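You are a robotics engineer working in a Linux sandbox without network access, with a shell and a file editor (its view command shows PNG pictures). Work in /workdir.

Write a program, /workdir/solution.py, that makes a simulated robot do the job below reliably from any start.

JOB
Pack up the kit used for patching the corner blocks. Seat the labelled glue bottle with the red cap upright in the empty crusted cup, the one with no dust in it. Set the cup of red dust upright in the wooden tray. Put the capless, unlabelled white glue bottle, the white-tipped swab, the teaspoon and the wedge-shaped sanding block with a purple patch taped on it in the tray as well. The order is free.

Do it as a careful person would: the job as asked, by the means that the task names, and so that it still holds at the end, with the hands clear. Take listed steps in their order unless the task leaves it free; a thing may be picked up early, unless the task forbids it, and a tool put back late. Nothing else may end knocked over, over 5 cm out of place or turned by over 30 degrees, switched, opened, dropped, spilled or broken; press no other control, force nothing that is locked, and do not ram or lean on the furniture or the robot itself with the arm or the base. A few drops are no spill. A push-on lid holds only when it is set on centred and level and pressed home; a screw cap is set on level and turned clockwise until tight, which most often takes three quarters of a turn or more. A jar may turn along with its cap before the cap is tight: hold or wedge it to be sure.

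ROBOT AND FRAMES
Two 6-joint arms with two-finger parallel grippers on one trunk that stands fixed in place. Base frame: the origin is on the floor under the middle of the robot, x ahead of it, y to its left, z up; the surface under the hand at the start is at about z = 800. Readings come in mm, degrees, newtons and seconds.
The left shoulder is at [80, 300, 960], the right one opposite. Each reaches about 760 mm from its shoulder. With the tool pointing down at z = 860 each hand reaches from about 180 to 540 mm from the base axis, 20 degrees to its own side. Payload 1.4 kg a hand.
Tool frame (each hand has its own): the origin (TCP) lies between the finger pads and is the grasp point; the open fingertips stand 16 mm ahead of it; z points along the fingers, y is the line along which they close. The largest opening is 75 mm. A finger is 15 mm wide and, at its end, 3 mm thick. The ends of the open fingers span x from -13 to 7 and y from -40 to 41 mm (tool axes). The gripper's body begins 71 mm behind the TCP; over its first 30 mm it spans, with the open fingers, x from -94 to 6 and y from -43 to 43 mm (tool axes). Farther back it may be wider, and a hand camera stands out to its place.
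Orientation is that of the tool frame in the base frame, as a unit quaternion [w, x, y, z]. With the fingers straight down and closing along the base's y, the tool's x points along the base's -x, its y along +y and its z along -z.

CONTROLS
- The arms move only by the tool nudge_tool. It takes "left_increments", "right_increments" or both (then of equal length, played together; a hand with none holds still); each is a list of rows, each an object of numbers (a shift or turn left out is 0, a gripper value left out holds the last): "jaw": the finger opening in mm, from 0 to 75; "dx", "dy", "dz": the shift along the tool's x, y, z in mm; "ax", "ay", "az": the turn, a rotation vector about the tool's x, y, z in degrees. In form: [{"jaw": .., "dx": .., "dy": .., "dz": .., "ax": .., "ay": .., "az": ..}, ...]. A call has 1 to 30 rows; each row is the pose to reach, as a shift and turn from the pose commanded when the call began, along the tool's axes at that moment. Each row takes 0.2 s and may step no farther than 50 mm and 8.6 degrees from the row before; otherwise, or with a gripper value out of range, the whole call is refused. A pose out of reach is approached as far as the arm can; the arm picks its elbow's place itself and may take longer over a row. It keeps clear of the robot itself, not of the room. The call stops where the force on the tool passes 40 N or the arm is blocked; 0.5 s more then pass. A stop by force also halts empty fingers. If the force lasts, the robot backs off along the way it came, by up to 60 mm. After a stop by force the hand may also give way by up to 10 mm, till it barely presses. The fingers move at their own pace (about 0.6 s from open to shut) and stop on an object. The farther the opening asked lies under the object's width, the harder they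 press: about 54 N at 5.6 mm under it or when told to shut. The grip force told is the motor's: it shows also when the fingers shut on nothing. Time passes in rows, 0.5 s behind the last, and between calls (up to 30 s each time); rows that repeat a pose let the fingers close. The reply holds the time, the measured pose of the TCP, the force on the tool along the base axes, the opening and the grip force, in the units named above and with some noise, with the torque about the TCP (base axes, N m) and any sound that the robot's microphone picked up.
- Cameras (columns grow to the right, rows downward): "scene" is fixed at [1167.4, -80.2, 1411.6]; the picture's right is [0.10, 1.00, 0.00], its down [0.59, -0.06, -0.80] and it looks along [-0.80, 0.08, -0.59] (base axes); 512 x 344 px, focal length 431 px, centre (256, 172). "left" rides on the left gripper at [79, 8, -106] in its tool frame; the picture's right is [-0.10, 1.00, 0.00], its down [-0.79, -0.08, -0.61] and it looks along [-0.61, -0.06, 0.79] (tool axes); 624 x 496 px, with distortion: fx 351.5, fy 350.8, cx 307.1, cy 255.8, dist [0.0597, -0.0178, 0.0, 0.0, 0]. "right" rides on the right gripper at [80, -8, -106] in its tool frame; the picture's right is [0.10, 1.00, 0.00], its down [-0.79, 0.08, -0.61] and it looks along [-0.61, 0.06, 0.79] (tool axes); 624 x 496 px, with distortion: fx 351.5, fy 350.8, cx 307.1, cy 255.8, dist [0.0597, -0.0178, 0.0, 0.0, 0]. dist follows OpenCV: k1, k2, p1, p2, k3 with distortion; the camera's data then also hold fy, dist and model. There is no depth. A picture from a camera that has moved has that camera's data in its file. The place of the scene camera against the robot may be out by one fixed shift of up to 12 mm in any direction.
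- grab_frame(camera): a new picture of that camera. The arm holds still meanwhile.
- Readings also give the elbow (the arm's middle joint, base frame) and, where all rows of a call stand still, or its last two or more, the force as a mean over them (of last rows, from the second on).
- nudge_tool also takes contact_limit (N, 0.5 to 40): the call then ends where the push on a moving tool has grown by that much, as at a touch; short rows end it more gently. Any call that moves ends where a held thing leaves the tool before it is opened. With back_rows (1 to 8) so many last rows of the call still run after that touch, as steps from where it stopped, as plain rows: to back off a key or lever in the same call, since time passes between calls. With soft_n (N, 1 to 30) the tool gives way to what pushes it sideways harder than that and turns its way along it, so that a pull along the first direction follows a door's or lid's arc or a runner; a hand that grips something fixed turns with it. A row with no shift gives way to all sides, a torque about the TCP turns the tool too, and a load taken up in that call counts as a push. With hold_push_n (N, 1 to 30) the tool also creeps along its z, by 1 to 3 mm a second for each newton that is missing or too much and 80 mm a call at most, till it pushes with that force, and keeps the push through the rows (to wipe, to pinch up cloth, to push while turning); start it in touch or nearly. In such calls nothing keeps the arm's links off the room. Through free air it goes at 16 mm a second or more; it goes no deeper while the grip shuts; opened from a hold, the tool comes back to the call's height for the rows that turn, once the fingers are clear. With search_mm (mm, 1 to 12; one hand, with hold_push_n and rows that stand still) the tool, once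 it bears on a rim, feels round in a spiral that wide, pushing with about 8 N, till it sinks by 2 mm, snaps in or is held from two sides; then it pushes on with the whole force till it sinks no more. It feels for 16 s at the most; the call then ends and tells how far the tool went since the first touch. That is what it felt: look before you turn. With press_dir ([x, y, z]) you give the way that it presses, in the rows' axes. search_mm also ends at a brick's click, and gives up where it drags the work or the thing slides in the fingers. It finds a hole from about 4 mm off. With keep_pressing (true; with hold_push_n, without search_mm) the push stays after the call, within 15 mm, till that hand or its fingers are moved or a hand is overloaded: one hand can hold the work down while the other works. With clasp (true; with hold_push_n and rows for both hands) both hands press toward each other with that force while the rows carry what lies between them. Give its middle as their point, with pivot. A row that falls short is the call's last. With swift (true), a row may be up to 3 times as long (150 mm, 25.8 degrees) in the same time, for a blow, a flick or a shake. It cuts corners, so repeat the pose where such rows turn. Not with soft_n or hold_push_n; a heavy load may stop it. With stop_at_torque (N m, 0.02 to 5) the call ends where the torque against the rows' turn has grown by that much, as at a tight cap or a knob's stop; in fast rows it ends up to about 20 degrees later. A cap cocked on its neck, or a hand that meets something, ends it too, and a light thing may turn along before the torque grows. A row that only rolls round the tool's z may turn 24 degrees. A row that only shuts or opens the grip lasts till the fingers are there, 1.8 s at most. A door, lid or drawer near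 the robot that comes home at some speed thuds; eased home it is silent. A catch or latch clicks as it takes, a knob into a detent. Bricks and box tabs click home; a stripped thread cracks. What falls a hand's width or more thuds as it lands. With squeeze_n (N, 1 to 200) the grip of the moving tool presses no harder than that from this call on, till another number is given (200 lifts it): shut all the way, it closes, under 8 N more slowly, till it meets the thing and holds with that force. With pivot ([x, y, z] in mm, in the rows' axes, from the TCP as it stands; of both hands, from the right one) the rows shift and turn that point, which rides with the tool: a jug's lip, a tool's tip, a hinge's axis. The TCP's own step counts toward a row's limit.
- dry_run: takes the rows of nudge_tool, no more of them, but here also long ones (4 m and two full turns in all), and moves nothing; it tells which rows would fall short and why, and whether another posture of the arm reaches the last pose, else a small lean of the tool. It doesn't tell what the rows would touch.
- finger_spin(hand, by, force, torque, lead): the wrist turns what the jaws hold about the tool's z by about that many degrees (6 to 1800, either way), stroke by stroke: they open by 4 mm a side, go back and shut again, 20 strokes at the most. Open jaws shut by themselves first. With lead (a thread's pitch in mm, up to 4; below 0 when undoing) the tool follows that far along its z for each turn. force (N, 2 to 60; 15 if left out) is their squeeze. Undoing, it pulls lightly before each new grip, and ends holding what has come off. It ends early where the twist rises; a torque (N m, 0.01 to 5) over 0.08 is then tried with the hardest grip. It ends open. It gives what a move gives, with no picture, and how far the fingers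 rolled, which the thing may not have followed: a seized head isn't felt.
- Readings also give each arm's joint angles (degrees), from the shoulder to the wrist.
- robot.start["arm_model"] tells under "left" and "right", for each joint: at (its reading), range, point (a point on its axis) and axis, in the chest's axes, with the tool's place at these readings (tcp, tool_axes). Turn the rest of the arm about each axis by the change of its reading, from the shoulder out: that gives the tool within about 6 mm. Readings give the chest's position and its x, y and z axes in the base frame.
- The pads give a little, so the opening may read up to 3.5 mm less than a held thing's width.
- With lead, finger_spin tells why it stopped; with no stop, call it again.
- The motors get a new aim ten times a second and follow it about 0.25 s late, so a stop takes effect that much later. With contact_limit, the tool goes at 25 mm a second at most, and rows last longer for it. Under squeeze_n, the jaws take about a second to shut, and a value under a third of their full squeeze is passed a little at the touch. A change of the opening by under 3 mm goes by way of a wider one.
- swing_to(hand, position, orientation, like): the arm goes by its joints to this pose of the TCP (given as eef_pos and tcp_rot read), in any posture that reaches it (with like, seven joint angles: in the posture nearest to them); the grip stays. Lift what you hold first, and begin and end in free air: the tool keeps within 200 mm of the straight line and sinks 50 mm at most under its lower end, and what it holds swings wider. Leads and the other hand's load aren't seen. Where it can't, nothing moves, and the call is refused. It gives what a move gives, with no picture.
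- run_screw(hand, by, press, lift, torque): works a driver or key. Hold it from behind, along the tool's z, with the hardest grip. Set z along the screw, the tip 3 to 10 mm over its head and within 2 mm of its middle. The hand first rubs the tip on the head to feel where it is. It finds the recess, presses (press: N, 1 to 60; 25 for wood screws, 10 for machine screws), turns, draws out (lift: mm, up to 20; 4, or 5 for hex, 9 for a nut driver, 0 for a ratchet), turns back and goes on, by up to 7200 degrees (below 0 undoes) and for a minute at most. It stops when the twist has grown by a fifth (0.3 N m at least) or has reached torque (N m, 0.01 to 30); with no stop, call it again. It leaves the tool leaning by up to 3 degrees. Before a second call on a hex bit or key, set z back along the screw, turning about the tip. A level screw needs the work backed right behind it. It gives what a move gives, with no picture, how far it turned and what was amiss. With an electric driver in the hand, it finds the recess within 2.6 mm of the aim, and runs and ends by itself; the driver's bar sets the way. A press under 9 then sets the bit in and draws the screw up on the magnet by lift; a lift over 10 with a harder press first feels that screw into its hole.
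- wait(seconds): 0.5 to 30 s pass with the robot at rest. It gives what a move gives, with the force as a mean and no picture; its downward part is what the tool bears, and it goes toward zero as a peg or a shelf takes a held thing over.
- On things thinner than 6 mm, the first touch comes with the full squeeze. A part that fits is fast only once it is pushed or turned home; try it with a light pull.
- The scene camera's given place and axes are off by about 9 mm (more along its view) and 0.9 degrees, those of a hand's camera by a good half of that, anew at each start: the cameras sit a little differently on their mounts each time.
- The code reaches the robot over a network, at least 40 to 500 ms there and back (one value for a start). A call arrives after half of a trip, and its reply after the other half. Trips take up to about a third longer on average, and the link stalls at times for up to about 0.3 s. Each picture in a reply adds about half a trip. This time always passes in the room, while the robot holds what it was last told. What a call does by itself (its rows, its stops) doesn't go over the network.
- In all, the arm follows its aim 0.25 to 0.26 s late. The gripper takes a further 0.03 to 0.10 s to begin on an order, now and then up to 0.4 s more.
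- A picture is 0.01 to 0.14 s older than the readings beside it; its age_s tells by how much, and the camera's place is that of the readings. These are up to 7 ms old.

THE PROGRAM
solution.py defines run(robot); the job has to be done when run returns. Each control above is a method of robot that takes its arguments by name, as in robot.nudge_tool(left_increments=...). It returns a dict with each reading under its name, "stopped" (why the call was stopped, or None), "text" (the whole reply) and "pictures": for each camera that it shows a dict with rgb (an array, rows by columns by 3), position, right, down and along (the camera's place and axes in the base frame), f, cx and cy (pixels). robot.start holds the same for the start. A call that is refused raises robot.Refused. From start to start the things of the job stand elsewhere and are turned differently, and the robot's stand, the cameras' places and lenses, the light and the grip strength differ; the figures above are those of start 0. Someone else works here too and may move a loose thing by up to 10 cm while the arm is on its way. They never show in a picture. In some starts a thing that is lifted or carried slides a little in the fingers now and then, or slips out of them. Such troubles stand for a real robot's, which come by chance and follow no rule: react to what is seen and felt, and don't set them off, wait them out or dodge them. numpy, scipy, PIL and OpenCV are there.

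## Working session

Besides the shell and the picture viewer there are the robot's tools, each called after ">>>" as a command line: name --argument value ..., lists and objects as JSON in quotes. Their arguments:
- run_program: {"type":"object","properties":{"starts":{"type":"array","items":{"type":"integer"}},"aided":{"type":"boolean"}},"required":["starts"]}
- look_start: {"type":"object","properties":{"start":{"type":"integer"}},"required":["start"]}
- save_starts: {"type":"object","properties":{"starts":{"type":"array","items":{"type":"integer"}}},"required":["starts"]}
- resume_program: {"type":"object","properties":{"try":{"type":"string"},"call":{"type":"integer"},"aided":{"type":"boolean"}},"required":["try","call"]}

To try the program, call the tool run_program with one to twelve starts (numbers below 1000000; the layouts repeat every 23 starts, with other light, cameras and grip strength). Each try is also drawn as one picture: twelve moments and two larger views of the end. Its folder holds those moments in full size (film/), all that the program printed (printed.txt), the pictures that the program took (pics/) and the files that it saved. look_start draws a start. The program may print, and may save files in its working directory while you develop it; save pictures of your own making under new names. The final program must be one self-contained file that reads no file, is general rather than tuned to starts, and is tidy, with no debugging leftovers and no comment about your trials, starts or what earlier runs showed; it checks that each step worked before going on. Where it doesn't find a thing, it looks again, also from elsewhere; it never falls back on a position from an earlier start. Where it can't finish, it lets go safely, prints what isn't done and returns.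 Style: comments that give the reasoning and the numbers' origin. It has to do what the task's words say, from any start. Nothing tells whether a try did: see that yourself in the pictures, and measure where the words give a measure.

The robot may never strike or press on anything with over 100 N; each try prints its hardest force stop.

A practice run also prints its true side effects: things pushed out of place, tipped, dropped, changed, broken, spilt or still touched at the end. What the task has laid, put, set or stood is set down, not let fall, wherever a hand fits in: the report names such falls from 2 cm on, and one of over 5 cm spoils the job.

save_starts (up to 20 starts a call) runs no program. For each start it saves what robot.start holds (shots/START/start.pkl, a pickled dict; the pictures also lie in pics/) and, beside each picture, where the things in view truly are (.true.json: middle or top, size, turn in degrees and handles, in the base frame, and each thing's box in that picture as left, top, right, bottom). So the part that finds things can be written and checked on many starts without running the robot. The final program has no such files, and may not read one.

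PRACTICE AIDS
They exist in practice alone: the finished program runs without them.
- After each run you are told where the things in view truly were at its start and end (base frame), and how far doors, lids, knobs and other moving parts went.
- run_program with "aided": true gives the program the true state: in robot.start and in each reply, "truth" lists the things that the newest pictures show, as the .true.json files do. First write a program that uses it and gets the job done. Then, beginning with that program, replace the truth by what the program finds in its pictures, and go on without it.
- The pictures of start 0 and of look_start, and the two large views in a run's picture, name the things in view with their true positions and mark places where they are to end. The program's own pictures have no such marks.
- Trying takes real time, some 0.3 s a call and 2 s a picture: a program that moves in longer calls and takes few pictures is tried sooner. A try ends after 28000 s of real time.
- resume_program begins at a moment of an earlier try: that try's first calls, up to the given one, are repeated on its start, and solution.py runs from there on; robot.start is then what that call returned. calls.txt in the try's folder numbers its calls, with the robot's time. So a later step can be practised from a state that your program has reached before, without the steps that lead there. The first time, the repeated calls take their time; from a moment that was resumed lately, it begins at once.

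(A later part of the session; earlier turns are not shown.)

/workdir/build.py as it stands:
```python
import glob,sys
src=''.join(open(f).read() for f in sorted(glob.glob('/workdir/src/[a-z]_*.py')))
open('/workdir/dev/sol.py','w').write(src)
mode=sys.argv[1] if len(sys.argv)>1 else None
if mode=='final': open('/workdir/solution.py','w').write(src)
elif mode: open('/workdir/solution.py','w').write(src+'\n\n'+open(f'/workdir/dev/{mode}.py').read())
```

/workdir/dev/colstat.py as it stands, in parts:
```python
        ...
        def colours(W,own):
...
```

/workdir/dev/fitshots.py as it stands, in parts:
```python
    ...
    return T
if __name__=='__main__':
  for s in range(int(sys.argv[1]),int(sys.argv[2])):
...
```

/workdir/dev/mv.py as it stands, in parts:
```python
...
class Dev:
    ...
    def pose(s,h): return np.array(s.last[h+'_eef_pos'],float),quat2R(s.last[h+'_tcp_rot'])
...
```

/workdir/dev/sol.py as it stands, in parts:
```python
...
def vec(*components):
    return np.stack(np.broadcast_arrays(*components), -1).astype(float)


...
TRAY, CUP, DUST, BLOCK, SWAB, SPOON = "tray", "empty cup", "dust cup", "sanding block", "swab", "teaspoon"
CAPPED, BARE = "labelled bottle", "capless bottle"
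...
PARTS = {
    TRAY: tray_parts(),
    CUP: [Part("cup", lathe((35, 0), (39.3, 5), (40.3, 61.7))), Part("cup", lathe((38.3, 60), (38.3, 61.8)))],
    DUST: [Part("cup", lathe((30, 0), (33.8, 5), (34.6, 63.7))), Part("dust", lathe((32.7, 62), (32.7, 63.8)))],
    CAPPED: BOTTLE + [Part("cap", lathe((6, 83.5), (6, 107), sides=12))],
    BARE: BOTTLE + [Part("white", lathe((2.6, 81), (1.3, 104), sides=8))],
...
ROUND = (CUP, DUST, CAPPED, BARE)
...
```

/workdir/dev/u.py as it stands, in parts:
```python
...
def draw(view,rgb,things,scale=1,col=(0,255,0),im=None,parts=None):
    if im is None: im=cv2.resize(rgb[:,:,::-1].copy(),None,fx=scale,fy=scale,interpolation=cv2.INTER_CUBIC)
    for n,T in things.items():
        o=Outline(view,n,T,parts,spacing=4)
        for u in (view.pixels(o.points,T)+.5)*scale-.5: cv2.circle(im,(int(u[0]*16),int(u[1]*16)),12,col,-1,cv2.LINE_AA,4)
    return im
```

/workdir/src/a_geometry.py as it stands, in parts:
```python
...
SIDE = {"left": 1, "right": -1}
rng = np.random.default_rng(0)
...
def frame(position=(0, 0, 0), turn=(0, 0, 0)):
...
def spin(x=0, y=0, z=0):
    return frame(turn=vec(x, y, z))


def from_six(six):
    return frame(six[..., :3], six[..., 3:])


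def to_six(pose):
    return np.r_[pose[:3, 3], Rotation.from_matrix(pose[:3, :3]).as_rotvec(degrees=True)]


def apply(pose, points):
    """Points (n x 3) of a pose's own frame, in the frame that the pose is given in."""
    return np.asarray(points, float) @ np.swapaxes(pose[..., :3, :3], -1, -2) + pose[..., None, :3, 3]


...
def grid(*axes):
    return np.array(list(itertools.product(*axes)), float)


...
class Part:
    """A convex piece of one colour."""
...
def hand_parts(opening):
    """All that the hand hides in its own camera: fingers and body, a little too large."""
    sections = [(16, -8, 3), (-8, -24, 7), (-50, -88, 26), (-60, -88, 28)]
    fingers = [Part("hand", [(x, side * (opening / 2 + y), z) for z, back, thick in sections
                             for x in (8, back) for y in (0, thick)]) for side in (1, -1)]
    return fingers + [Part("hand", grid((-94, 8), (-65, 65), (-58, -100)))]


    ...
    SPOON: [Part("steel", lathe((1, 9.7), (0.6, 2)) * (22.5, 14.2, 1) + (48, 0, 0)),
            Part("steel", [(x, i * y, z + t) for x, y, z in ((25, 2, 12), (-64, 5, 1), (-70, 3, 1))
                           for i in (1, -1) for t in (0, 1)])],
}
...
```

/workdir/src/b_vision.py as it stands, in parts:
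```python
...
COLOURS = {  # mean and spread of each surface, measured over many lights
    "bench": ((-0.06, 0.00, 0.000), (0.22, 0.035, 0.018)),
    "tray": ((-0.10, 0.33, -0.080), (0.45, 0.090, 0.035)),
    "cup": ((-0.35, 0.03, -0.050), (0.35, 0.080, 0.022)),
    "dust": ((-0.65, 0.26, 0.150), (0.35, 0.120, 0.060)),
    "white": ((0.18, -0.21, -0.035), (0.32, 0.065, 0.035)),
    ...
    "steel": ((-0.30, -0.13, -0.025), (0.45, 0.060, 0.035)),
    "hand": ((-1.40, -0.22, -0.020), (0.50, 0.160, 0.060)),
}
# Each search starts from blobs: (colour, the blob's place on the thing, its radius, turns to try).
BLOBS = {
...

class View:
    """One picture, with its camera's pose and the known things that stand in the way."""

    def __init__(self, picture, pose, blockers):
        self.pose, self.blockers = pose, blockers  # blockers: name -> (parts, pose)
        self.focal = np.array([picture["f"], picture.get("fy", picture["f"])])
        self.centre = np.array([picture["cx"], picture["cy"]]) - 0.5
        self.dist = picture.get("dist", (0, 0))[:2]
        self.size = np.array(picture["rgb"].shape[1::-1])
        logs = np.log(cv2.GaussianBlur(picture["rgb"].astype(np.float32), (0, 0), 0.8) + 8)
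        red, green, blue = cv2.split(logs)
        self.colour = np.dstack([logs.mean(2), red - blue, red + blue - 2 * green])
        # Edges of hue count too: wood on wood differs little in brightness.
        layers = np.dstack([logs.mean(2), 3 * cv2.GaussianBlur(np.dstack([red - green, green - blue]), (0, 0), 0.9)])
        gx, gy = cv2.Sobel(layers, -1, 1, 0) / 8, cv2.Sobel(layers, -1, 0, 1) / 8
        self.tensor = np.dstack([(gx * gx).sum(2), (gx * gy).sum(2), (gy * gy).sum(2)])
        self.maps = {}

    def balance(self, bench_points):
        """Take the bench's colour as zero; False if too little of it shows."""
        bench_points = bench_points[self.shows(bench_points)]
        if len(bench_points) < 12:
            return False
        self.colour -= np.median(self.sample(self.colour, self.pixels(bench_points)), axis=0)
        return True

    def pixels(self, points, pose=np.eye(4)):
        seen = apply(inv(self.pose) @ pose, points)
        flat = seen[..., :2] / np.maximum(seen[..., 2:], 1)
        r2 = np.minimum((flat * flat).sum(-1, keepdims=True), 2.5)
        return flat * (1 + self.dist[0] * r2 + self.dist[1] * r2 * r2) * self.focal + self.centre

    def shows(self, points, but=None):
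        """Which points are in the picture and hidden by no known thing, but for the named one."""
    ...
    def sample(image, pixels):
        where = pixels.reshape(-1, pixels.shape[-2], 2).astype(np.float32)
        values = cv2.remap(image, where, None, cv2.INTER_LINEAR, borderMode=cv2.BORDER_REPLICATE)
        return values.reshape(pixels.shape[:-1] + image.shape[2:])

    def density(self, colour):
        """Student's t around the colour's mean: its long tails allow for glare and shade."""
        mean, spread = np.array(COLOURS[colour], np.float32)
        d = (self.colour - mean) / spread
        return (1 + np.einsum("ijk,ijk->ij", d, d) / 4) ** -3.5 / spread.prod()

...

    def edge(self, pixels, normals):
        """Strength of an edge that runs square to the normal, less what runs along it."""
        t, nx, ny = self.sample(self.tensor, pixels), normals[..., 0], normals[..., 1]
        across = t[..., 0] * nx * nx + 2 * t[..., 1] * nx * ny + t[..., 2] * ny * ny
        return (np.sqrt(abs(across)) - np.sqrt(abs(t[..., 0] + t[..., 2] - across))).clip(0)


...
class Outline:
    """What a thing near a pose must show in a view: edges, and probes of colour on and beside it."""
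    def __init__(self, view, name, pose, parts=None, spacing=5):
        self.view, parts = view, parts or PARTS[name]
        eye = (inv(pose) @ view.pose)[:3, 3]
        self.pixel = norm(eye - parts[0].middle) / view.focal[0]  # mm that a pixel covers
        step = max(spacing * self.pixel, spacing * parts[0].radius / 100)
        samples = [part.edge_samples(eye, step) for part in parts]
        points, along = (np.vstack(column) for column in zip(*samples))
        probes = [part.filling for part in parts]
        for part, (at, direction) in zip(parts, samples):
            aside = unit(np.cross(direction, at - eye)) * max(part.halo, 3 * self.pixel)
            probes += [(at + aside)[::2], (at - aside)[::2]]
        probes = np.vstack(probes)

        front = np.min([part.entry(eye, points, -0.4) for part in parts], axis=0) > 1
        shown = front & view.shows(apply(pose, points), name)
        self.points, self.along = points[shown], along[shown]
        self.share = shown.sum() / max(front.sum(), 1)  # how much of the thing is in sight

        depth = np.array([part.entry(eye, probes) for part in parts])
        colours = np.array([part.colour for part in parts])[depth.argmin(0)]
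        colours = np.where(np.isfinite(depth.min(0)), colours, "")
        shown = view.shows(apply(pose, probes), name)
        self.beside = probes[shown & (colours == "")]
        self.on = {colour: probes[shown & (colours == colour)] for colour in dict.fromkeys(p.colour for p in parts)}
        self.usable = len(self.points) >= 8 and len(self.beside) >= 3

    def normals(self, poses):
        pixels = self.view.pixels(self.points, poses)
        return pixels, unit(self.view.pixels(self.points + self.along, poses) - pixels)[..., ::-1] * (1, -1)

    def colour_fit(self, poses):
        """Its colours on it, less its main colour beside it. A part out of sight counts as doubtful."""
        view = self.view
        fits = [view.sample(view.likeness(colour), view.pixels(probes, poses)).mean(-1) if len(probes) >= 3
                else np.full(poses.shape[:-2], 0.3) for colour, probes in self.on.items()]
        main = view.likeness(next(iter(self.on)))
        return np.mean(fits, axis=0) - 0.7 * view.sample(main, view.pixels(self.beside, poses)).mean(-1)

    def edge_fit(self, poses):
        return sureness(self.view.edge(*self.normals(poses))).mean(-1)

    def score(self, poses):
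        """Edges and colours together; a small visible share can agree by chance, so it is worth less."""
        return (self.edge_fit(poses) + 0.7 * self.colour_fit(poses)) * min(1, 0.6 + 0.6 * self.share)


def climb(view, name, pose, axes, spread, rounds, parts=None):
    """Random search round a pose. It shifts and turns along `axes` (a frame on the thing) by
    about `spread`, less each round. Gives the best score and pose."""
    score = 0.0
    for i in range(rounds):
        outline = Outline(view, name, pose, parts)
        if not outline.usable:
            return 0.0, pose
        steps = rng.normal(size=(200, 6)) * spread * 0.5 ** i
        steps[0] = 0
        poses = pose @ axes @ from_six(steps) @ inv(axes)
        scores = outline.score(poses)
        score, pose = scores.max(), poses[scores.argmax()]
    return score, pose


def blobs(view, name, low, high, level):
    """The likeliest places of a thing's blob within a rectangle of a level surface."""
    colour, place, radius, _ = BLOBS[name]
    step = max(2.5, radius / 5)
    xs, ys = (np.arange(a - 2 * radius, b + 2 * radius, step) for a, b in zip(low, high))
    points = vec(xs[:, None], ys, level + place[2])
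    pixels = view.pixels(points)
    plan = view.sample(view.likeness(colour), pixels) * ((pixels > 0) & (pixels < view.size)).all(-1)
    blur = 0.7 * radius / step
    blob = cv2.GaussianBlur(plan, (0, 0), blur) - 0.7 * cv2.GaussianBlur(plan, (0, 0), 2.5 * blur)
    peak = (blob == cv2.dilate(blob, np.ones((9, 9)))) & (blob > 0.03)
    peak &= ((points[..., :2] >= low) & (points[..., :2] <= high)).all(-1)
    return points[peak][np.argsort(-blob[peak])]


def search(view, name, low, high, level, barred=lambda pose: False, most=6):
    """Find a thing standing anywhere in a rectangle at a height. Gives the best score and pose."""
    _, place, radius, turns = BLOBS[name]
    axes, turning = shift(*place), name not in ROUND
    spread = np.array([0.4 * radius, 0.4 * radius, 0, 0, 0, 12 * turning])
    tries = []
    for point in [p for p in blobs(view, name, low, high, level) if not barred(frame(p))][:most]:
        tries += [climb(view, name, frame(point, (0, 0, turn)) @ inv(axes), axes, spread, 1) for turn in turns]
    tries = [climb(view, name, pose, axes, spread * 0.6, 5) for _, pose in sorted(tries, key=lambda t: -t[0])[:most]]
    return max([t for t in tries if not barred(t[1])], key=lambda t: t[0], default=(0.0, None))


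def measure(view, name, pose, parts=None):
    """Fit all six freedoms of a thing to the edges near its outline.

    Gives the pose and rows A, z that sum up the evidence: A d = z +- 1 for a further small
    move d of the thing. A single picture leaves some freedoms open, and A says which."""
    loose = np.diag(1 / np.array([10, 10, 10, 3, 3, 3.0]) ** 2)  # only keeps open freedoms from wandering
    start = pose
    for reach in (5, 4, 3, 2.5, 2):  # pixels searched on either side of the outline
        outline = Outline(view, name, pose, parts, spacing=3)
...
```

View /workdir/view/s.png

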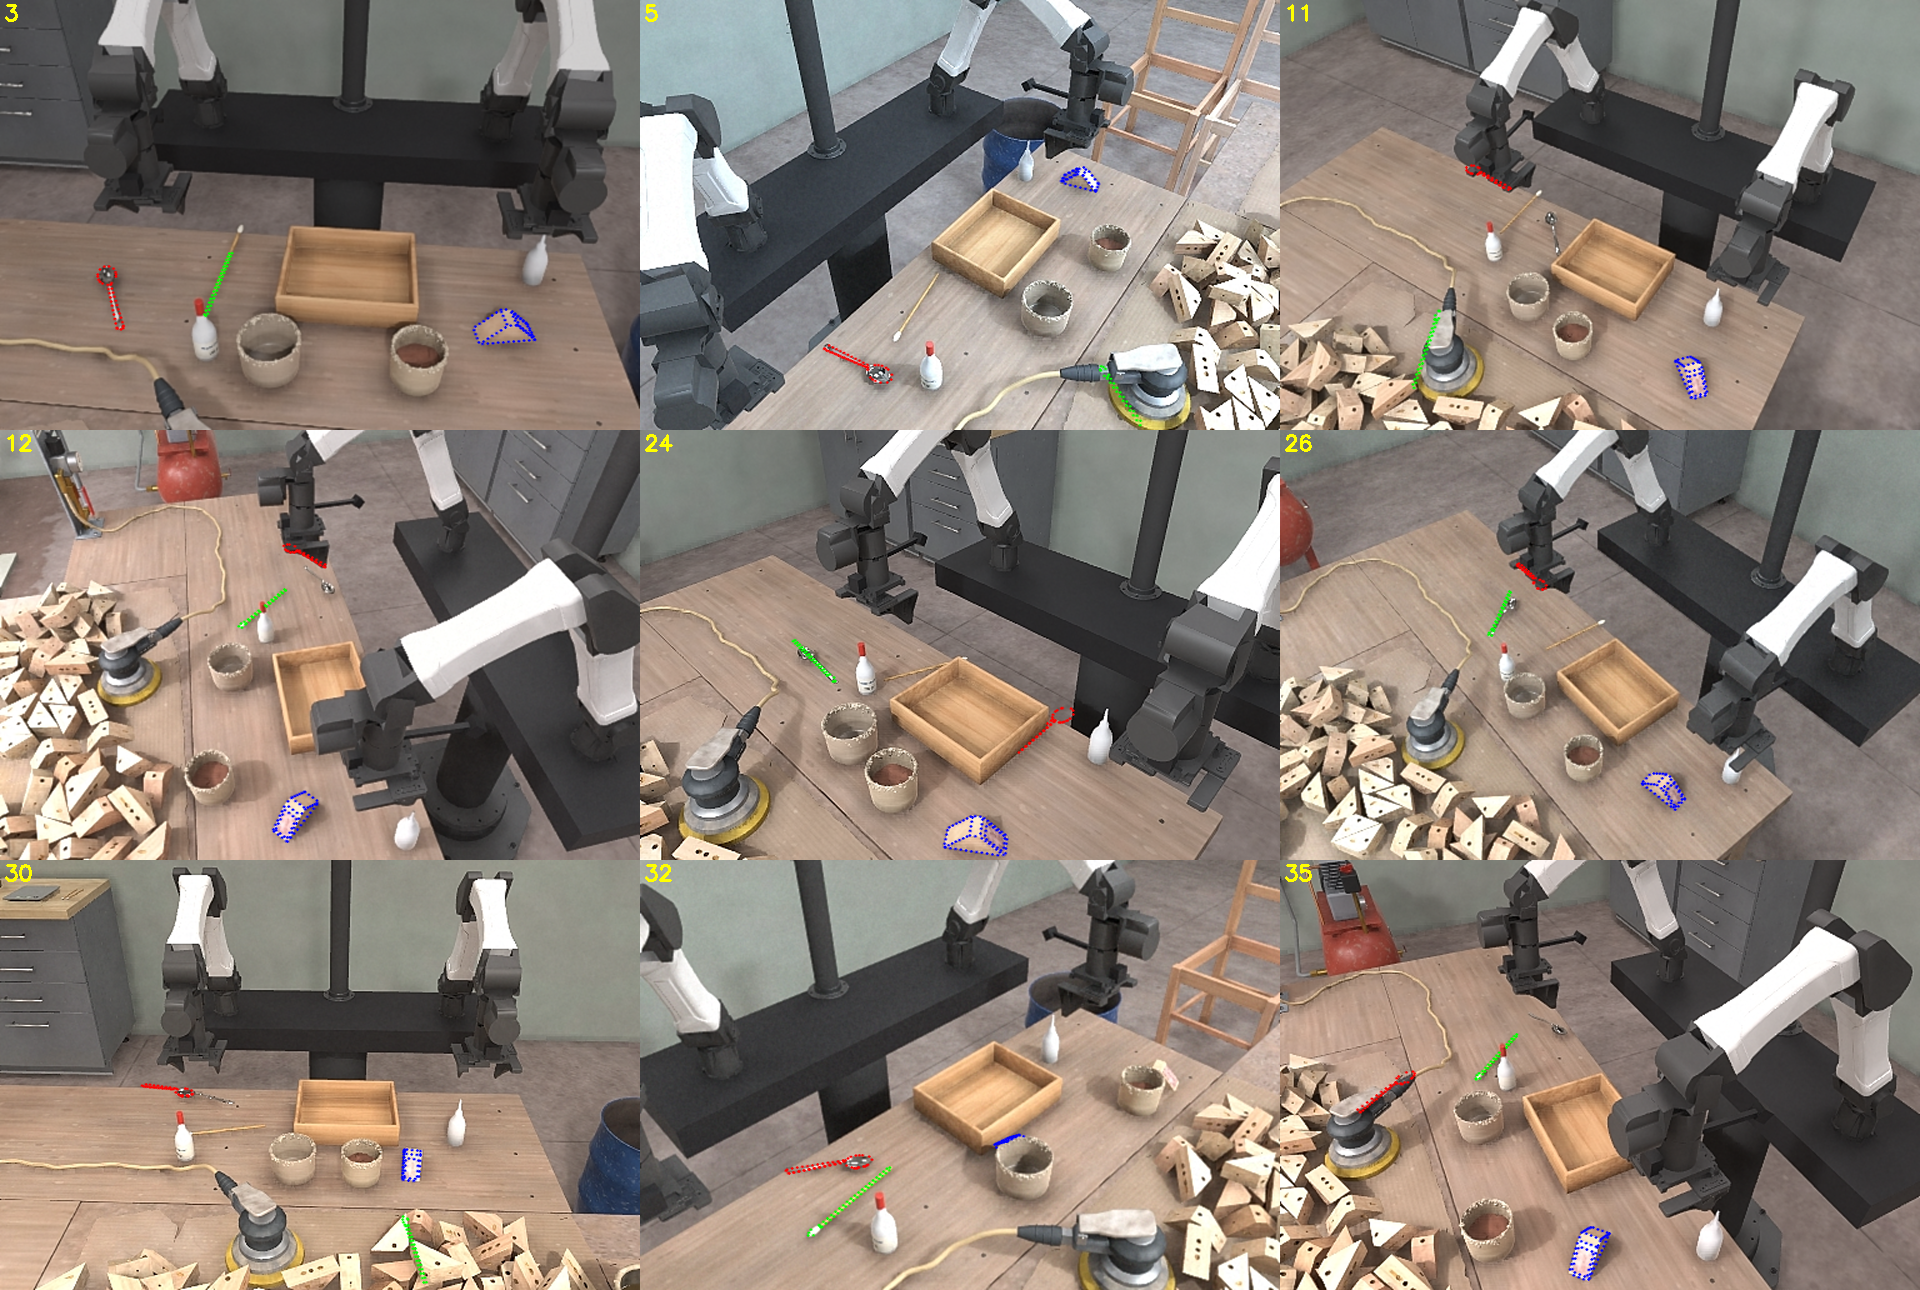

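```bash
cd /workdir && python3 - <<'E'
import re
s=open('src/b_vision.py').read()
a=s.index('# Each search starts from blobs');b=s.index('class View')
s=s[:a]+'''# A search starts from how a thing looks in plan: its main colour, the height at which to slice,
# half its length and width there, the step for turning that slice, and further turns to try.
SLICES = {
    TRAY: ("tray", 25, 104, 84, 10, [0]),
    CUP: ("cup", 33, 38, 38, 180, [0]),
    DUST: ("cup", 33, 33, 33, 180, [0]),
    CAPPED: ("white", 35, 16, 16, 180, [0]),
    BARE: ("white", 35, 16, 16, 180, [0]),
    BLOCK: ("block", 15, 30, 16, 30, range(0, 360, 30)),
    SWAB: ("stick", 4, 78, 2.5, 4, [0, 180]),
    SPOON: ("steel", 7, 68, 5, 6, [0, 180]),
}


'''+s[b:]
a=s.index('    def balance');b=s.index('    def pixels')
s=s[:a]+'''    def classify(self, bench_points):
        """Work out, for each colour, how like it each pixel is (0 to 1); False if no bench shows."""
        bench_points = bench_points[self.shows(bench_points)]
        if len(bench_points) < 12:
            return False
        colour = self.colour - np.median(self.sample(self.colour, self.pixels(bench_points)), axis=0)
        density = {}
        for name, (mean, spread) in COLOURS.items():
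            d = (colour - np.float32(mean)) / np.float32(spread)
            # Student's t: its long tails allow for glare and shade.
            density[name] = (1 + np.einsum("ijk,ijk->ij", d, d) / 4) ** -3.5 / math.prod(spread)
        # Several colours overlap, so the likeliest is only a weak rival; the grounds are full ones.
        rivals = 0.3 * np.max(list(density.values()), axis=0) + 6
        ground = density.pop("bench") + density["tray"]
        for name, own in density.items():
            self.like[name] = 1.3 * own / (own + rivals + ground - (name in ("tray", "stick")) * density["tray"])
        self.like["ground"] = 1.3 * ground / (ground + 2 * rivals - 0.3 * ground)
        return True

'''+s[b:]
s=s.replace("self.maps = {}","self.like = {}")
a=s.index('    def density');b=s.index('    def edge(self')
s=s[:a]+s[b:]
a=s.index('        colours = np.array([part.colour');b=s.index('        self.usable')
s=s[:a]+'''        owner = np.where(np.isfinite(depth.min(0)), depth.argmin(0), -1)
        shown = view.shows(apply(pose, probes), name)
        self.beside = probes[shown & (owner < 0)]
        self.on = [(part.colour, probes[shown & (owner == i)]) for i, part in enumerate(parts)]
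'''+s[b:]
a=s.index('    def colour_fit');b=s.index('    def edge_fit')
s=s[:a]+'''    def colour_fit(self, poses):
        """Every part in its colour (one out of sight is doubtful), and plain ground beside the thing."""
        def share(colour, probes):
            return self.view.sample(self.view.like[colour], self.view.pixels(probes, poses)).mean(-1)

        fits = [share(colour, probes) if len(probes) >= 3 else np.full(poses.shape[:-2], 0.4)
                for colour, probes in self.on]
        on = np.exp(np.log(np.add(fits, 0.03)).mean(0))
        return on * (1 - share(self.on[0][0], self.beside)) * (0.4 + 0.6 * share("ground", self.beside))

'''+s[b:]
s=s.replace("(self.edge_fit(poses) + 0.7 * self.colour_fit(poses)) * min(1, 0.6 + 0.6 * self.share)","self.edge_fit(poses) * np.sqrt(self.colour_fit(poses).clip(0)) * min(1, 0.5 + self.share)")
a=s.index('def blobs');b=s.index('def measure')
s=s[:a]+'''def blobs(view, name, low, high, level):
    """Rough poses, best first, where a level slice through the picture looks like the thing in plan."""
    colour, height, length, width, turn_step, _ = SLICES[name]
    step, rim = max(2, width / 5), max(7, width / 2)
    xs, ys = (np.arange(a - length, b + length, step) for a, b in zip(low, high))
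    points = vec(xs[:, None], ys, level + height)
    pixels = view.pixels(points)
    inside = ((pixels > 0) & (pixels < view.size)).all(-1)
    like, ground = (view.sample(view.like[c], pixels) * inside for c in (colour, "ground"))
    span = np.arange(-(length + rim) // step, (length + rim) // step + 2) * step
    turns, fits = range(0, 180, turn_step), []
    for turn in turns:
        x, y, _ = abs(apply(spin(z=-turn), vec(span[:, None], span, 0))).transpose(2, 0, 1)
        beyond = np.hypot(x, y) - length if name in ROUND else np.maximum(x - length, y - width)
        on, beside = (k / k.sum() for k in (beyond < 0, (beyond > step) & (beyond < step + rim)))
        fits.append(cv2.filter2D(like, -1, on - 0.7 * beside) * (0.3 + cv2.filter2D(ground, -1, beside)))
    fit, turn = np.max(fits, axis=0), np.take(turns, np.argmax(fits, axis=0))
    peak = (fit == cv2.dilate(fit, np.ones((11, 11)))) & (fit > 0.03)
    peak &= ((points[..., :2] >= low) & (points[..., :2] <= high)).all(-1)
    order = np.argsort(-fit[peak])[:40]
    return frame(points[peak] - (0, 0, height), vec(0, 0, turn[peak]))[order] if peak.any() else []


def search(view, name, low, high, level, barred, most=5):
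    """Find a thing standing anywhere in a rectangle at a height. Gives the best score and pose."""
    _, _, length, width, turn_step, turns = SLICES[name]
    spread = np.array([min(0.3 * length, 12), min(0.4 * width + 1, 12), 0, 0, 0, (name not in ROUND) * 0.4 * turn_step])
    starts = [pose for pose in blobs(view, name, low, high, level) if not barred(pose)][:most]
    tries = [climb(view, name, pose @ spin(z=turn), spread, 1) for pose in starts for turn in turns]
    tries = [climb(view, name, pose, 0.7 * spread, 4) for _, pose in sorted(tries, key=lambda t: -t[0])[:most]]
    return max([t for t in tries if not barred(t[1])], key=lambda t: t[0], default=(0.0, None))


'''+s[b:]
s=s.replace("def climb(view, name, pose, axes, spread, rounds, parts=None):","def climb(view, name, pose, spread, rounds, axes=np.eye(4), parts=None):")
open('src/b_vision.py','w').write(s)
E
python3 build.py; cat > dev/t_search.py <<'E'
from u import *
def err(name,T,G):
    d=norm(T[:2,3]-G[:2,3]);a=np.degrees(np.arctan2(T[1,0],T[0,0])-np.arctan2(G[1,0],G[0,0]))
    m=180 if name in(TRAY,BLOCK) else 360
    return d,0 if name in ROUND else abs((a+m/2)%m-m/2)
def job(x):
    things,r,p=x;t0=time.time();out={}
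    if r['q']<.3 and r['tool'] is not None: return r['f'],out,0
    bl={n:(PARTS[n],T) for n,T in things.items()}
    if r['tool'] is not None: bl['hand']=(hand_parts(r['opening']),r['T']@inv(r['T0'])@r['tool'])
    v=View(p,r['T'],bl)
    if not v.classify(bench_points(things)): return r['f'],out,0
    for n in things:
        def barred(T):
            for m,G in things.items():
                l=(inv(G)@T)[:2,3]
                if m!=n and((abs(l)<(104,84)).all() if m==TRAY else norm(l)<(45 if m in(CUP,DUST) else 22)): return True
            return False
        G=things[n];o=Outline(v,n,G)
        if r['tool'] is not None and (not o.usable or o.share<.4 or o.pixel>1.4): continue
        s,T=search(v,n,(280,-480),(810,450),800,barred)
        s0=climb(v,n,G,np.array([2,2,0,0,0,1.]),3)[0]
        s2,T2=search(v,n,(280,-480),(810,450),800,lambda T:norm(T[:2,3]-G[:2,3])<(110 if n in(SWAB,SPOON,TRAY) else 60) or barred(T))
        out[n]=(s,*(err(n,T,G) if T is not None else (999,0)),s0,s2,o.share)
    return r['f'],out,time.time()-t0
if __name__=='__main__':
  from multiprocessing import Pool
  for pat in sys.argv[1:]:
    L=list(fits(pat))
    R=Pool(2).map(job,L)
    print('time',np.mean([r[2] for r in R]))
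    for n in PARTS:
        A=np.array([r[1][n] for r in R if n in r[1]]);good=(A[:,1]<12)&(A[:,2]<10)
        print('%-16s'%n,good.sum(),len(A),'score',np.percentile(A[good,0],[0,10,50]),'rival',np.percentile(A[:,4],[50,90,100]),'err',np.percentile(A[good,1],[50,100]),np.percentile(A[good,2],[50,100]))
        for r in R:
            if n not in r[1]: continue
            a=r[1][n]
            if not(a[1]<12 and a[2]<10): print('     ',r[0].replace('/pics','')[5:-4],np.array(a))
E
time python3 dev/t_search.py 'shots/*/fit.pkl' 'runs/006*/fit.pkl'
```

```text
time 8.583903115987777
tray             40 40 score [0.45 0.57 0.64] rival [0.   0.09 0.16] err [3.29 6.15] [0.18 1.92]
empty cup        40 40 score [0.5  0.53 0.59] rival [0.21 0.27 0.32] err [1.47 3.66] [0. 0.]
dust cup         40 40 score [0.44 0.49 0.59] rival [0.15 0.23 0.27] err [2.2  8.33] [0. 0.]
labelled bottle  39 40 score [0.52 0.6  0.67] rival [0.16 0.22 0.26] err [1.89 6.62] [0. 0.]
      /30/000_scene [ 0.48 16.39  0.    0.7   0.22  1.  ]
capless bottle   36 40 score [0.32 0.45 0.62] rival [0.26 0.36 0.44] err [2.62 8.92] [0. 0.]
      /3/000_scene [  0.39 588.12   0.     0.35   0.39   1.  ]
      /8/000_scene [ 0.54 17.42  0.    0.63  0.13  1.  ]
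      /15/000_scene [ 0.24 19.68  0.    0.32  0.23  0.94]
      /21/000_scene [ 0.63 16.36  0.    0.65  0.34  1.  ]
sanding block    36 40 score [0.47 0.55 0.63] rival [0.35 0.44 0.48] err [1.61 5.93] [1.39 5.05]
      /14/000_scene [ 0.29 70.37 12.14  0.55  0.44  1.  ]
      /18/000_scene [  0.35 255.19  70.61   0.36   0.25   1.  ]
      /19/000_scene [  0.35 115.02  22.07   0.28   0.33   1.  ]
      /30/000_scene [ 0.26 98.18 35.85  0.45  0.45  1.  ]
swab             39 40 score [0.55 0.59 0.66] rival [0.32 0.46 0.52] err [2.19 5.68] [0.43 1.48]
      /12/000_scene [  0.32 174.7   44.09   0.49   0.32   0.92]
teaspoon         32 40 score [0.38 0.5  0.56] rival [0.35 0.45 0.54] err [2.2  6.38] [1.34 2.28]
      /2/000_scene [  0.39 753.32 177.56   0.46   0.39   1.  ]
      /7/000_scene [  0.38 544.53   7.89   0.27   0.38   1.  ]
      /16/000_scene [  0.28 258.42  90.45   0.52   0.27   1.  ]
      /22/000_scene [  0.48 128.96 140.53   0.35   0.32   1.  ]
      /26/000_scene [  0.54 178.87  61.52   0.43   0.54   1.  ]
      /30/000_scene [  0.29 756.43  79.44   0.49   0.29   1.  ]
      /34/000_scene [  0.53 272.46  41.9    0.49   0.53   1.  ]
      /35/000_scene [  0.37 486.91   1.7    0.4    0.37   1.  ]
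time 4.098930472677404
tray             28 45 score [0.48 0.56 0.67] rival [0.   0.13 0.19] err [1.16 6.98] [0.36 3.19]
      ns/006_start3/024_right [ 0.23 22.46 15.43  0.62  0.    0.4 ]
      ns/006_start3/048_left [ 0.2  41.52 18.82  0.65  0.    0.52]
      ns/006_start3/055_left [ 0.18 20.44 17.92  0.71  0.    0.6 ]
      ns/006_start11/015_right [ 0.27 32.87 72.06  0.68  0.06  0.48]
      ns/006_start11/024_right [ 0.17 61.52 55.79  0.66  0.09  0.45]
      ns/006_start11/036_left [ 0.32  6.66 76.03  0.64  0.    0.46]
      ns/006_start11/048_left [ 0.17 89.1  14.68  0.58  0.06  0.4 ]
      ns/006_start14/017_right [ 0.32 24.5   9.98  0.67  0.    0.59]
      ns/006_start14/019_right [ 0.29 51.23  1.98  0.54  0.    0.43]
      ns/006_start14/024_right [ 0.22 30.21 21.16  0.59  0.    0.44]
      ns/006_start14/036_left [ 0.25 31.47 11.96  0.65  0.    0.52]
      ns/006_start14/038_left [ 0.25 41.05 70.27  0.62  0.    0.46]
      ns/006_start21/024_right [ 0.11 15.21 34.84  0.59  0.    0.43]
      ns/006_start21/031_right [ 0.27 36.81  0.97  0.65  0.14  0.57]
      ns/006_start21/039_left [ 0.28 13.96 73.92  0.66  0.09  0.5 ]
      ns/006_start21/048_left [ 0.23 25.71 21.09  0.63  0.08  0.5 ]
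      ns/006_start21/055_left [ 0.34 14.64 12.9   0.64  0.07  0.57]
empty cup        41 48 score [0.34 0.47 0.55] rival [0.23 0.28 0.33] err [1.39 6.75] [0. 0.]
      ns/006_start3/026_right [  0.23 272.05   0.     0.44   0.25   0.81]
      ns/006_start11/020_right [  0.2  107.26   0.     0.5    0.23   0.77]
      ns/006_start14/017_right [  0.18 135.82   0.     0.54   0.2    0.9 ]
      ns/006_start14/024_right [  0.25 123.98   0.     0.54   0.22   0.91]
      ns/006_start14/026_right [  0.22 282.86   0.     0.46   0.25   0.86]
      ns/006_start21/022_right [  0.24 271.31   0.     0.49   0.23   0.63]
      ns/006_start21/026_right [  0.24 256.38   0.     0.49   0.24   0.88]
dust cup         47 54 score [0.16 0.26 0.38] rival [0.17 0.23 0.28] err [2.2  8.79] [0. 0.]
      ns/006_start3/029_right [ 0.24 12.13  0.    0.35  0.18  1.  ]
      ns/006_start11/017_right [ 0.17 86.87  0.    0.33  0.14  0.49]
      ns/006_start11/020_right [  0.13 362.21   0.     0.21   0.13   0.96]
      ns/006_start11/022_right [  0.17 101.73   0.     0.2    0.18   0.55]
      ns/006_start14/022_right [  0.15 163.39   0.     0.24   0.15   0.86]
      ns/006_start14/024_right [  0.13 205.35   0.     0.27   0.13   0.95]
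      ns/006_start21/026_right [  0.14 234.06   0.     0.31   0.14   0.49]
labelled bottle  33 35 score [0.36 0.54 0.58] rival [0.17 0.22 0.27] err [0.82 7.23] [0. 0.]
      ns/006_start3/026_right [ 0.1  34.75  0.    0.47  0.09  0.46]
      ns/006_start14/055_left [ 0.33 12.62  0.    0.58  0.19  0.83]
capless bottle   24 26 score [0.41 0.53 0.64] rival [0.22 0.36 0.39] err [1.28 8.23] [0. 0.]
      ns/006_start3/006_scene [  0.38 588.03   0.     0.42   0.38   1.  ]
      ns/006_start3/056_scene [  0.39 588.12   0.     0.41   0.39   1.  ]
sanding block    32 35 score [0.47 0.57 0.63] rival [0.31 0.38 0.48] err [0.58 4.98] [0.56 2.19]
      ns/006_start14/006_scene [  0.   999.     0.     0.55   0.     1.  ]
      ns/006_start14/040_left [  0.28 311.19  71.47   0.53   0.28   1.  ]
      ns/006_start14/056_scene [ 0.44 75.62 38.58  0.56  0.34  1.  ]
swab             28 32 score [0.55 0.58 0.78] rival [0.39 0.54 0.59] err [ 1.55 10.77] [0.19 1.94]
      ns/006_start3/055_left [ 0.54 29.27  0.92  0.67  0.24  0.45]
      ns/006_start11/055_left [  0.44 304.12  90.4    0.64   0.42   0.44]
      ns/006_start14/055_left [  0.52 373.11  87.13   0.63   0.52   0.6 ]
      ns/006_start21/055_left [  0.54 318.29 118.22   0.61   0.55   0.48]
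teaspoon         24 26 score [0.48 0.58 0.63] rival [0.28 0.38 0.52] err [1.3  6.07] [0.38 2.6 ]
      ns/006_start21/015_right [  0.36 184.28  60.03   0.58   0.36   0.48]
      ns/006_start21/017_right [  0.   250.5  152.45   0.67   0.     0.63]
real	5m59.824s
user	11m19.841s
sys	0m8.085s
```

```bash
cd /workdir && cat > dev/t_rival.py <<'E'
from u import *
def job(x):
    things,r,p=x;out=[]
    if r['q']<.3 and r['tool'] is not None: return out
    bl={n:(PARTS[n],T) for n,T in things.items()}
    if r['tool'] is not None: bl['hand']=(hand_parts(r['opening']),r['T']@inv(r['T0'])@r['tool'])
    v=View(p,r['T'],bl)
    if not v.classify(bench_points(things)): return out
    for n in (SWAB,SPOON,BLOCK,BARE):
        def barred(T):
            for m,G in things.items():
                l=(inv(G)@T)[:2,3]
                if m!=n and((abs(l)<(104,84)).all() if m==TRAY else norm(l)<(45 if m in(CUP,DUST) else 22)): return True
            return False
        if n not in things: continue
        G=things[n]
        s,T=search(v,n,(280,-480),(810,450),800,lambda T:norm(T[:2,3]-G[:2,3])<(110 if n in(SWAB,SPOON,TRAY) else 60) or barred(T))
        if s>.3:
            o=Outline(v,n,T);im=draw(v,p['rgb'],{n:T},2);c=v.pixels(o.points,T).mean(0)*2
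            im=cv2.getRectSubPix(im,(230,230),(float(c[0]),float(c[1])))
            if r['tool'] is not None: im=im[::-1,::-1].copy()
            cv2.putText(im,'%.2f e%.2f s%.1f p%.1f'%(s,o.edge_fit(T),o.share,o.pixel),(2,14),0,.5,(0,255,255),2);cv2.putText(im,str(T[:2,3].round()),(2,224),0,.5,(0,255,255),2);out.append((n,s,im))
    return out
if __name__=='__main__':
    from multiprocessing import Pool
    R=sum(Pool(2).map(job,list(fits('shots/*/fit.pkl'))[::2]+list(fits('runs/006*/fit.pkl'))[::2]),[])
    rows=[]
    for n in (SWAB,SPOON,BLOCK,BARE):
        L=[r[2] for r in sorted([r for r in R if r[0]==n],key=lambda r:-r[1])[:8]];L+=[np.zeros((230,230,3),np.uint8)]*(8-len(L));rows.append(np.hstack(L))
    cv2.imwrite('view/s.png',np.vstack(rows))
E
time python3 dev/t_rival.py
```

```text
real	1m49.902s
user	3m22.157s
sys	0m4.935s
```

View /workdir/view/s.png

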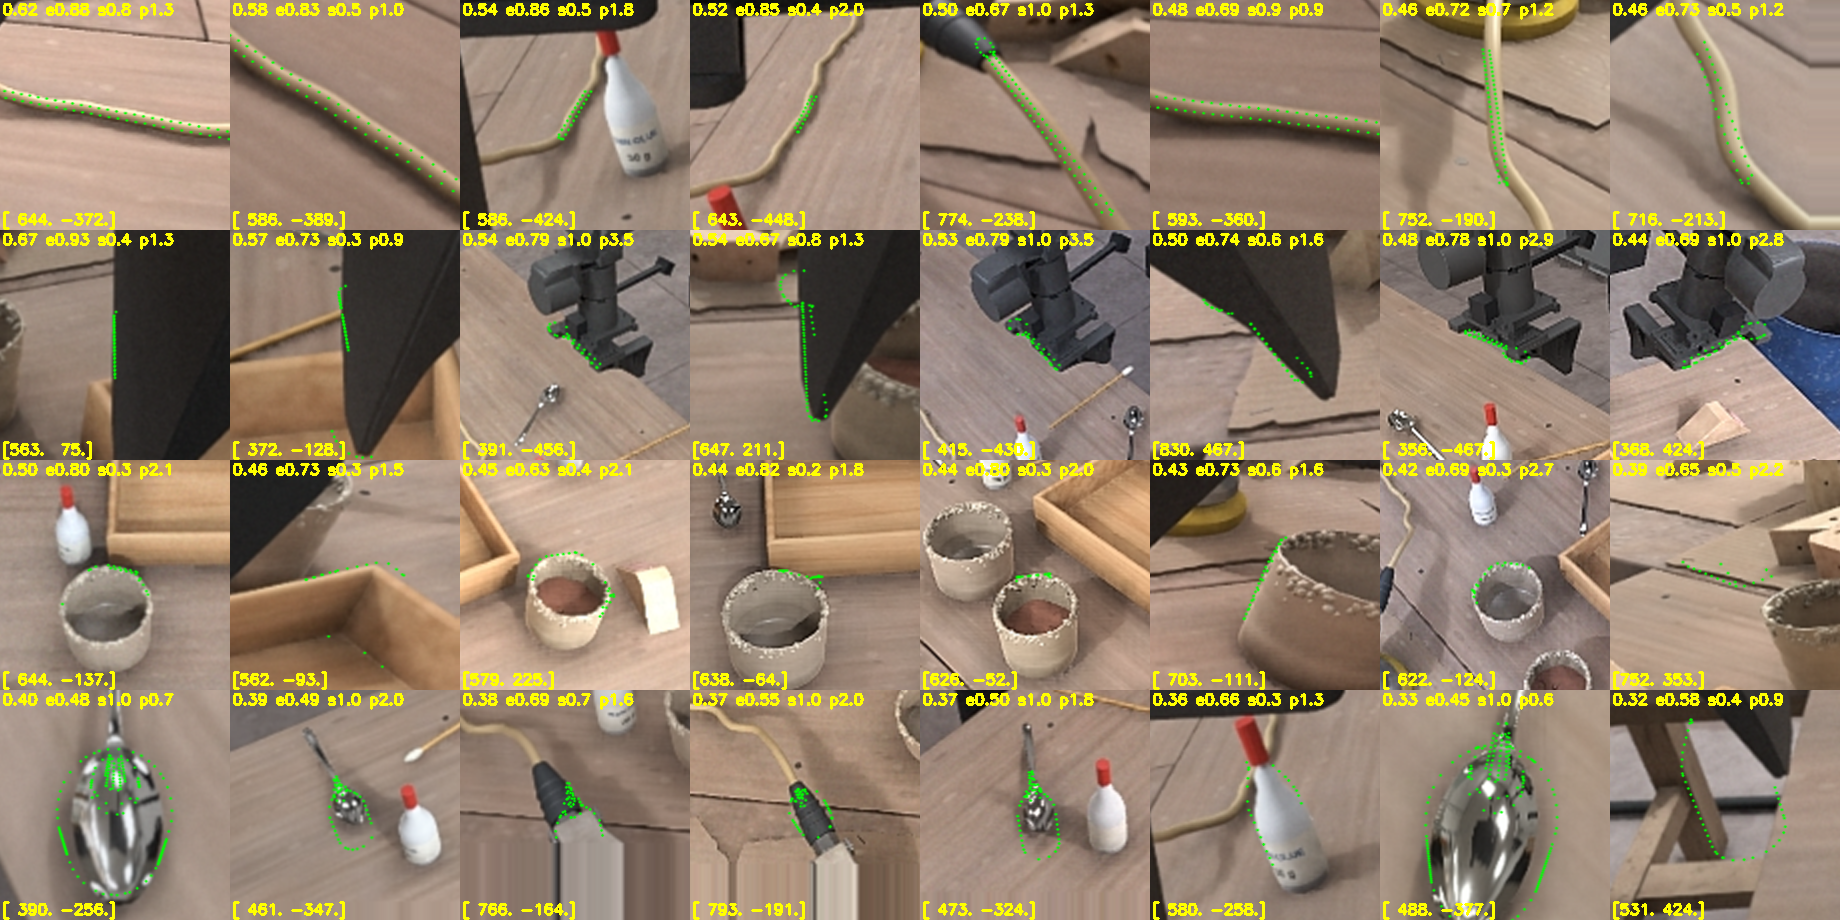

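```bash
cd /workdir && python3 - <<'E'
import sys; sys.path.insert(0,'dev')
from u import *
F=[];H=[]
for things,r,p in list(fits('shots/*/fit.pkl'))+list(fits('runs/006*/fit.pkl')):
    bl={n:(PARTS[n],T) for n,T in things.items()}
    if r['tool'] is not None: tool=r['T']@inv(r['T0'])@r['tool'];bl['hand']=(hand_parts(r['opening']),tool)
    v=View(p,r['T'],bl);B=bench_points(things);B=B[v.shows(B)]
    if len(B)<30: continue
    ref=np.median(v.sample(v.colour,v.pixels(B)),0)
    if r['tool'] is None:
        t=things[TRAY][:3,3];P=grid(t[0]-108-np.arange(30,120,8),np.arange(-450,450,10),[800]);P=P[v.shows(P)]
        c=v.sample(v.colour,v.pixels(P))-ref;c=c[(c[:,0]>-.8)&(c[:,1]>-.35)]
        if len(c)>50:F.append(np.r_[np.median(c,0),np.subtract(*np.percentile(c,[84,16],axis=0))/2])
    else:
        P=grid([0,5],[40,-40],[-5,-12,-20]);c=v.sample(v.colour,v.pixels(P,r['T0'].dot(np.eye(4))*0+tool))-ref;H.append(np.median(c,0))
print(np.percentile(F,[5,50,95],axis=0).round(3));print(np.percentile(H,[5,50,95],axis=0).round(3))
E
python3 - <<'E'
s=open('/workdir/src/b_vision.py').read()
s=s.replace('''    "hand": ((-1.40, -0.22, -0.020), (0.50, 0.160, 0.060)),
''','''    "handle": ((-0.30, -0.12, -0.020), (0.40, 0.060, 0.035)),
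    "hand": ((-1.30, -0.19, -0.015), (0.35, 0.100, 0.035)),
    "floor": ((-0.28, -0.15, 0.020), (0.20, 0.040, 0.018)),
''')
s=s.replace("class View:","DUST_DEPTH = 25  # the dust lies this far under the cup's rim\n\n\nclass View:").replace("}\n\n\nDUST_DEPTH","}\nDUST_DEPTH")
s=s.replace('''        ground = density.pop("bench") + density["tray"]
        for name, own in density.items():
            self.like[name] = 1.3 * own / (own + rivals + ground - (name in ("tray", "stick")) * density["tray"])
        self.like["ground"] = 1.3 * ground / (ground + 2 * rivals - 0.3 * ground)
''','''        ground = density.pop("bench") + density["tray"]
        backdrop = ground + density.pop("floor") + density["hand"]
        for name, own in density.items():
            kin = density["tray"] if name in ("tray", "stick") else own if name == "hand" else 0
            self.like[name] = 1.3 * own / (own + rivals + backdrop - kin)
        self.like["ground"] = 1.3 * ground / (0.7 * ground + 2 * rivals)
''')
a=s.index('        owner = np.where');b=s.index('        self.usable')
s=s[:a]+'''        colours = np.where(np.isfinite(depth.min(0)), np.array([part.colour for part in parts])[depth.argmin(0)], "")
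        if name == DUST:  # a ray into the mouth meets the dust or, if it is flat, the far wall
            rays = probes - eye
            on_dust = eye + rays * ((64 - DUST_DEPTH - eye[2]) / rays[:, 2:])
            colours[(colours == "dust") & (norm(on_dust[:, :2], axis=1) > 31)] = "cup"
        shown = view.shows(apply(pose, probes), name)
        self.beside = probes[shown & (colours == "")]
        groups = {part.colour: probes[shown & (colours == part.colour)] for part in parts}
        self.on = {colour: group for colour, group in groups.items() if len(group) >= 3}
        self.main = parts[0].colour
        # What tells the thing from its likes (tip, cap, bowl) must show; patch and dust may face away.
        self.whole = self.share * math.prod(0.85 if colour in ("patch", "dust") else 0.5
                                            for colour in groups if colour not in self.on)
'''+s[b:]
s=s.replace("self.usable = len(self.points) >= 8 and len(self.beside) >= 3","self.usable = len(self.points) >= 8 and len(self.beside) >= 3 and len(self.on) > 0")
a=s.index('    def colour_fit');b=s.index('    def edge_fit')
s=s[:a]+'''    def colour_fit(self, poses):
        """Each colour where it belongs (the worst counts most), and plain ground beside the thing."""
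        def share(colour, probes):
            return self.view.sample(self.view.like[colour], self.view.pixels(probes, poses)).mean(-1)

        on = len(self.on) / sum(1 / (share(colour, probes) + 0.03) for colour, probes in self.on.items())
        return on * (1 - share(self.main, self.beside)).clip(0) * (0.4 + 0.6 * share("ground", self.beside))

'''+s[b:]
a=s.index('    def score');b=s.index('def climb')
s=s[:a]+'''    def score(self, poses):
        return self.edge_fit(poses) * np.sqrt(self.colour_fit(poses))


'''+s[b:]
a=s.index('    tries = [climb(view, name, pose @ spin');b=s.index('def measure')
s=s[:a]+'''
    def attempt(pose, spread, rounds):
        score, pose = climb(view, name, pose, spread, rounds)
        return score * Outline(view, name, pose).whole ** 0.7 * (not barred(pose)), pose

    tries = sorted((attempt(pose @ spin(z=turn), spread, 1) for pose in starts for turn in turns), key=lambda t: -t[0])
    return max((attempt(pose, 0.7 * spread, 4) for _, pose in tries[:most]), key=lambda t: t[0], default=(0.0, None))


'''+s[b:]
open('/workdir/src/b_vision.py','w').write(s)
s=open('/workdir/src/a_geometry.py').read()
s=s.replace('''Part("steel", [(x, i * y''','''Part("handle", [(x, i * y''').replace("                           for i in (1, -1) for t in (0, 1)])],","                            for i in (1, -1) for t in (0, 1)])],")
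open('/workdir/src/a_geometry.py','w').write(s)
E
python3 build.py; cat > dev/fingerfit.py <<'E'
from u import *
from scipy.optimize import least_squares
# median picture of each hand over a run: the background washes out
inst=[]
for run in sorted(glob.glob('runs/006*/fit.pkl')):
    L=list(fits(run))
    for h in SIDE:
        S=[(r,p) for t,r,p in L if r['cam']==h and r['opening']>74]
        p=dict(S[0][1]);p['rgb']=np.percentile([p['rgb'] for r,p in S],75,axis=0).astype(np.uint8)
        M=inv(S[0][0]['tool'])@S[0][0]['T0'];v=View(p,M,{});v.like={'hand':np.clip((v.colour[150:230,200:420,0].mean()-.5-v.colour[...,0])*3+.5,0,1)};v.like['ground']=1-v.like['hand'];inst.append([v,p,np.eye(4),h])
def parts(x):
    sec=[(16,x[0],x[3]),(x[6],x[1],x[4]),(-6,x[2],x[5])]
    return [Part("hand",[(xx,side*(37.5+y),z) for z,back,thick in sec for xx in (7,back) for y in (0,thick)]) for side in (1,-1)]
x=np.array([1,-9,-20,2.2,3,5,12.])
for I in inst: I[2]=climb(I[0],'f',I[2],np.array([3,3,2,0,0,.5]),6,parts=parts(x))[1]
def total(x):
    P=parts(x);s=0
    for v,p,T,h in inst:
        o=Outline(v,'f',T,P,spacing=1.5);k=(o.points[:,2]>-5.9)&~((o.points[:,0]>6.9)&(abs(o.points[:,1])<37.6));px,n=o.normals(T);s+=v.edge(px[k],n[k]).mean()
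    return s
for it in range(5):
    best=total(x)
    for k in range(120):
        y=x+rng.normal(size=7)*[2,2,2,.4,.4,.5,1.5]*(rng.random(7)<.4)*.6**it
        if y[0]>6 or y[6]>15.5 or y[3]<.5: continue
        s=total(y)
        if s>best: best,x=s,y
    for I in inst:
        P=parts(x);v=I[0];o=Outline(v,'f',I[2],P,spacing=1.5);k=(o.points[:,2]>-5.9)&~((o.points[:,0]>6.9)&(abs(o.points[:,1])<37.6));o.points,o.along=o.points[k],o.along[k]
        for j in range(4):
            Ts=I[2]@from_six(rng.normal(size=(300,6))*[1,1,1,0,0,.3]*.5**j);Ts[0]=I[2];I[2]=Ts[v.edge(*o.normals(Ts)).mean(1).argmax()]
    print(best,x)
for I in inst: print(I[3],to_six(I[2]))
ims=[draw(v,p['rgb'],{'f':T},3,parts=parts(x))[205*3:345*3,160*3:470*3][::-1,::-1] for v,p,T,h in inst[:4]]
cv2.imwrite('view/s.png',np.vstack([np.hstack(ims[:2]),np.hstack(ims[2:])]))
E
python3 dev/fingerfit.py
```

```text
[[-0.31 -0.16  0.01  0.06  0.01  0.01]
 [-0.24 -0.15  0.02  0.13  0.01  0.01]
 [-0.17 -0.14  0.03  0.26  0.05  0.02]]
[[-1.23 -0.16 -0.03]
 [-1.07 -0.1  -0.01]
 [-0.72  0.02 -0.  ]]
2.058752662061142 [ -5.05  -5.87 -22.01   2.15   2.86   6.18  13.68]
2.295353514535328 [ -4.94  -5.87 -22.25   2.09   2.86   6.2   13.82]
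2.309889196995925 [ -4.76  -5.19 -22.36   2.29   2.66   6.33  15.03]
2.322644093352857 [ -4.37  -5.7  -22.36   2.08   2.71   6.33  14.84]
2.3291640578519455 [ -4.18  -5.64 -22.36   2.21   2.72   6.33  14.81]
left [-0.01  2.19 -0.34  0.    0.   -0.58]
right [-5.38 -1.09  5.45  0.    0.   -0.17]
left [ 3.26  7.72  6.3   0.    0.   -0.28]
right [ 1.1   4.21 -2.07  0.    0.   -0.19]
left [-2.79  4.28  0.46  0.    0.   -0.71]
right [-1.03  0.91 -1.25  0.    0.   -0.72]
left [-0.33  0.26 -1.22  0.    0.    0.12]
right [ 1.81 -1.91 -4.84  0.    0.   -0.62]
```

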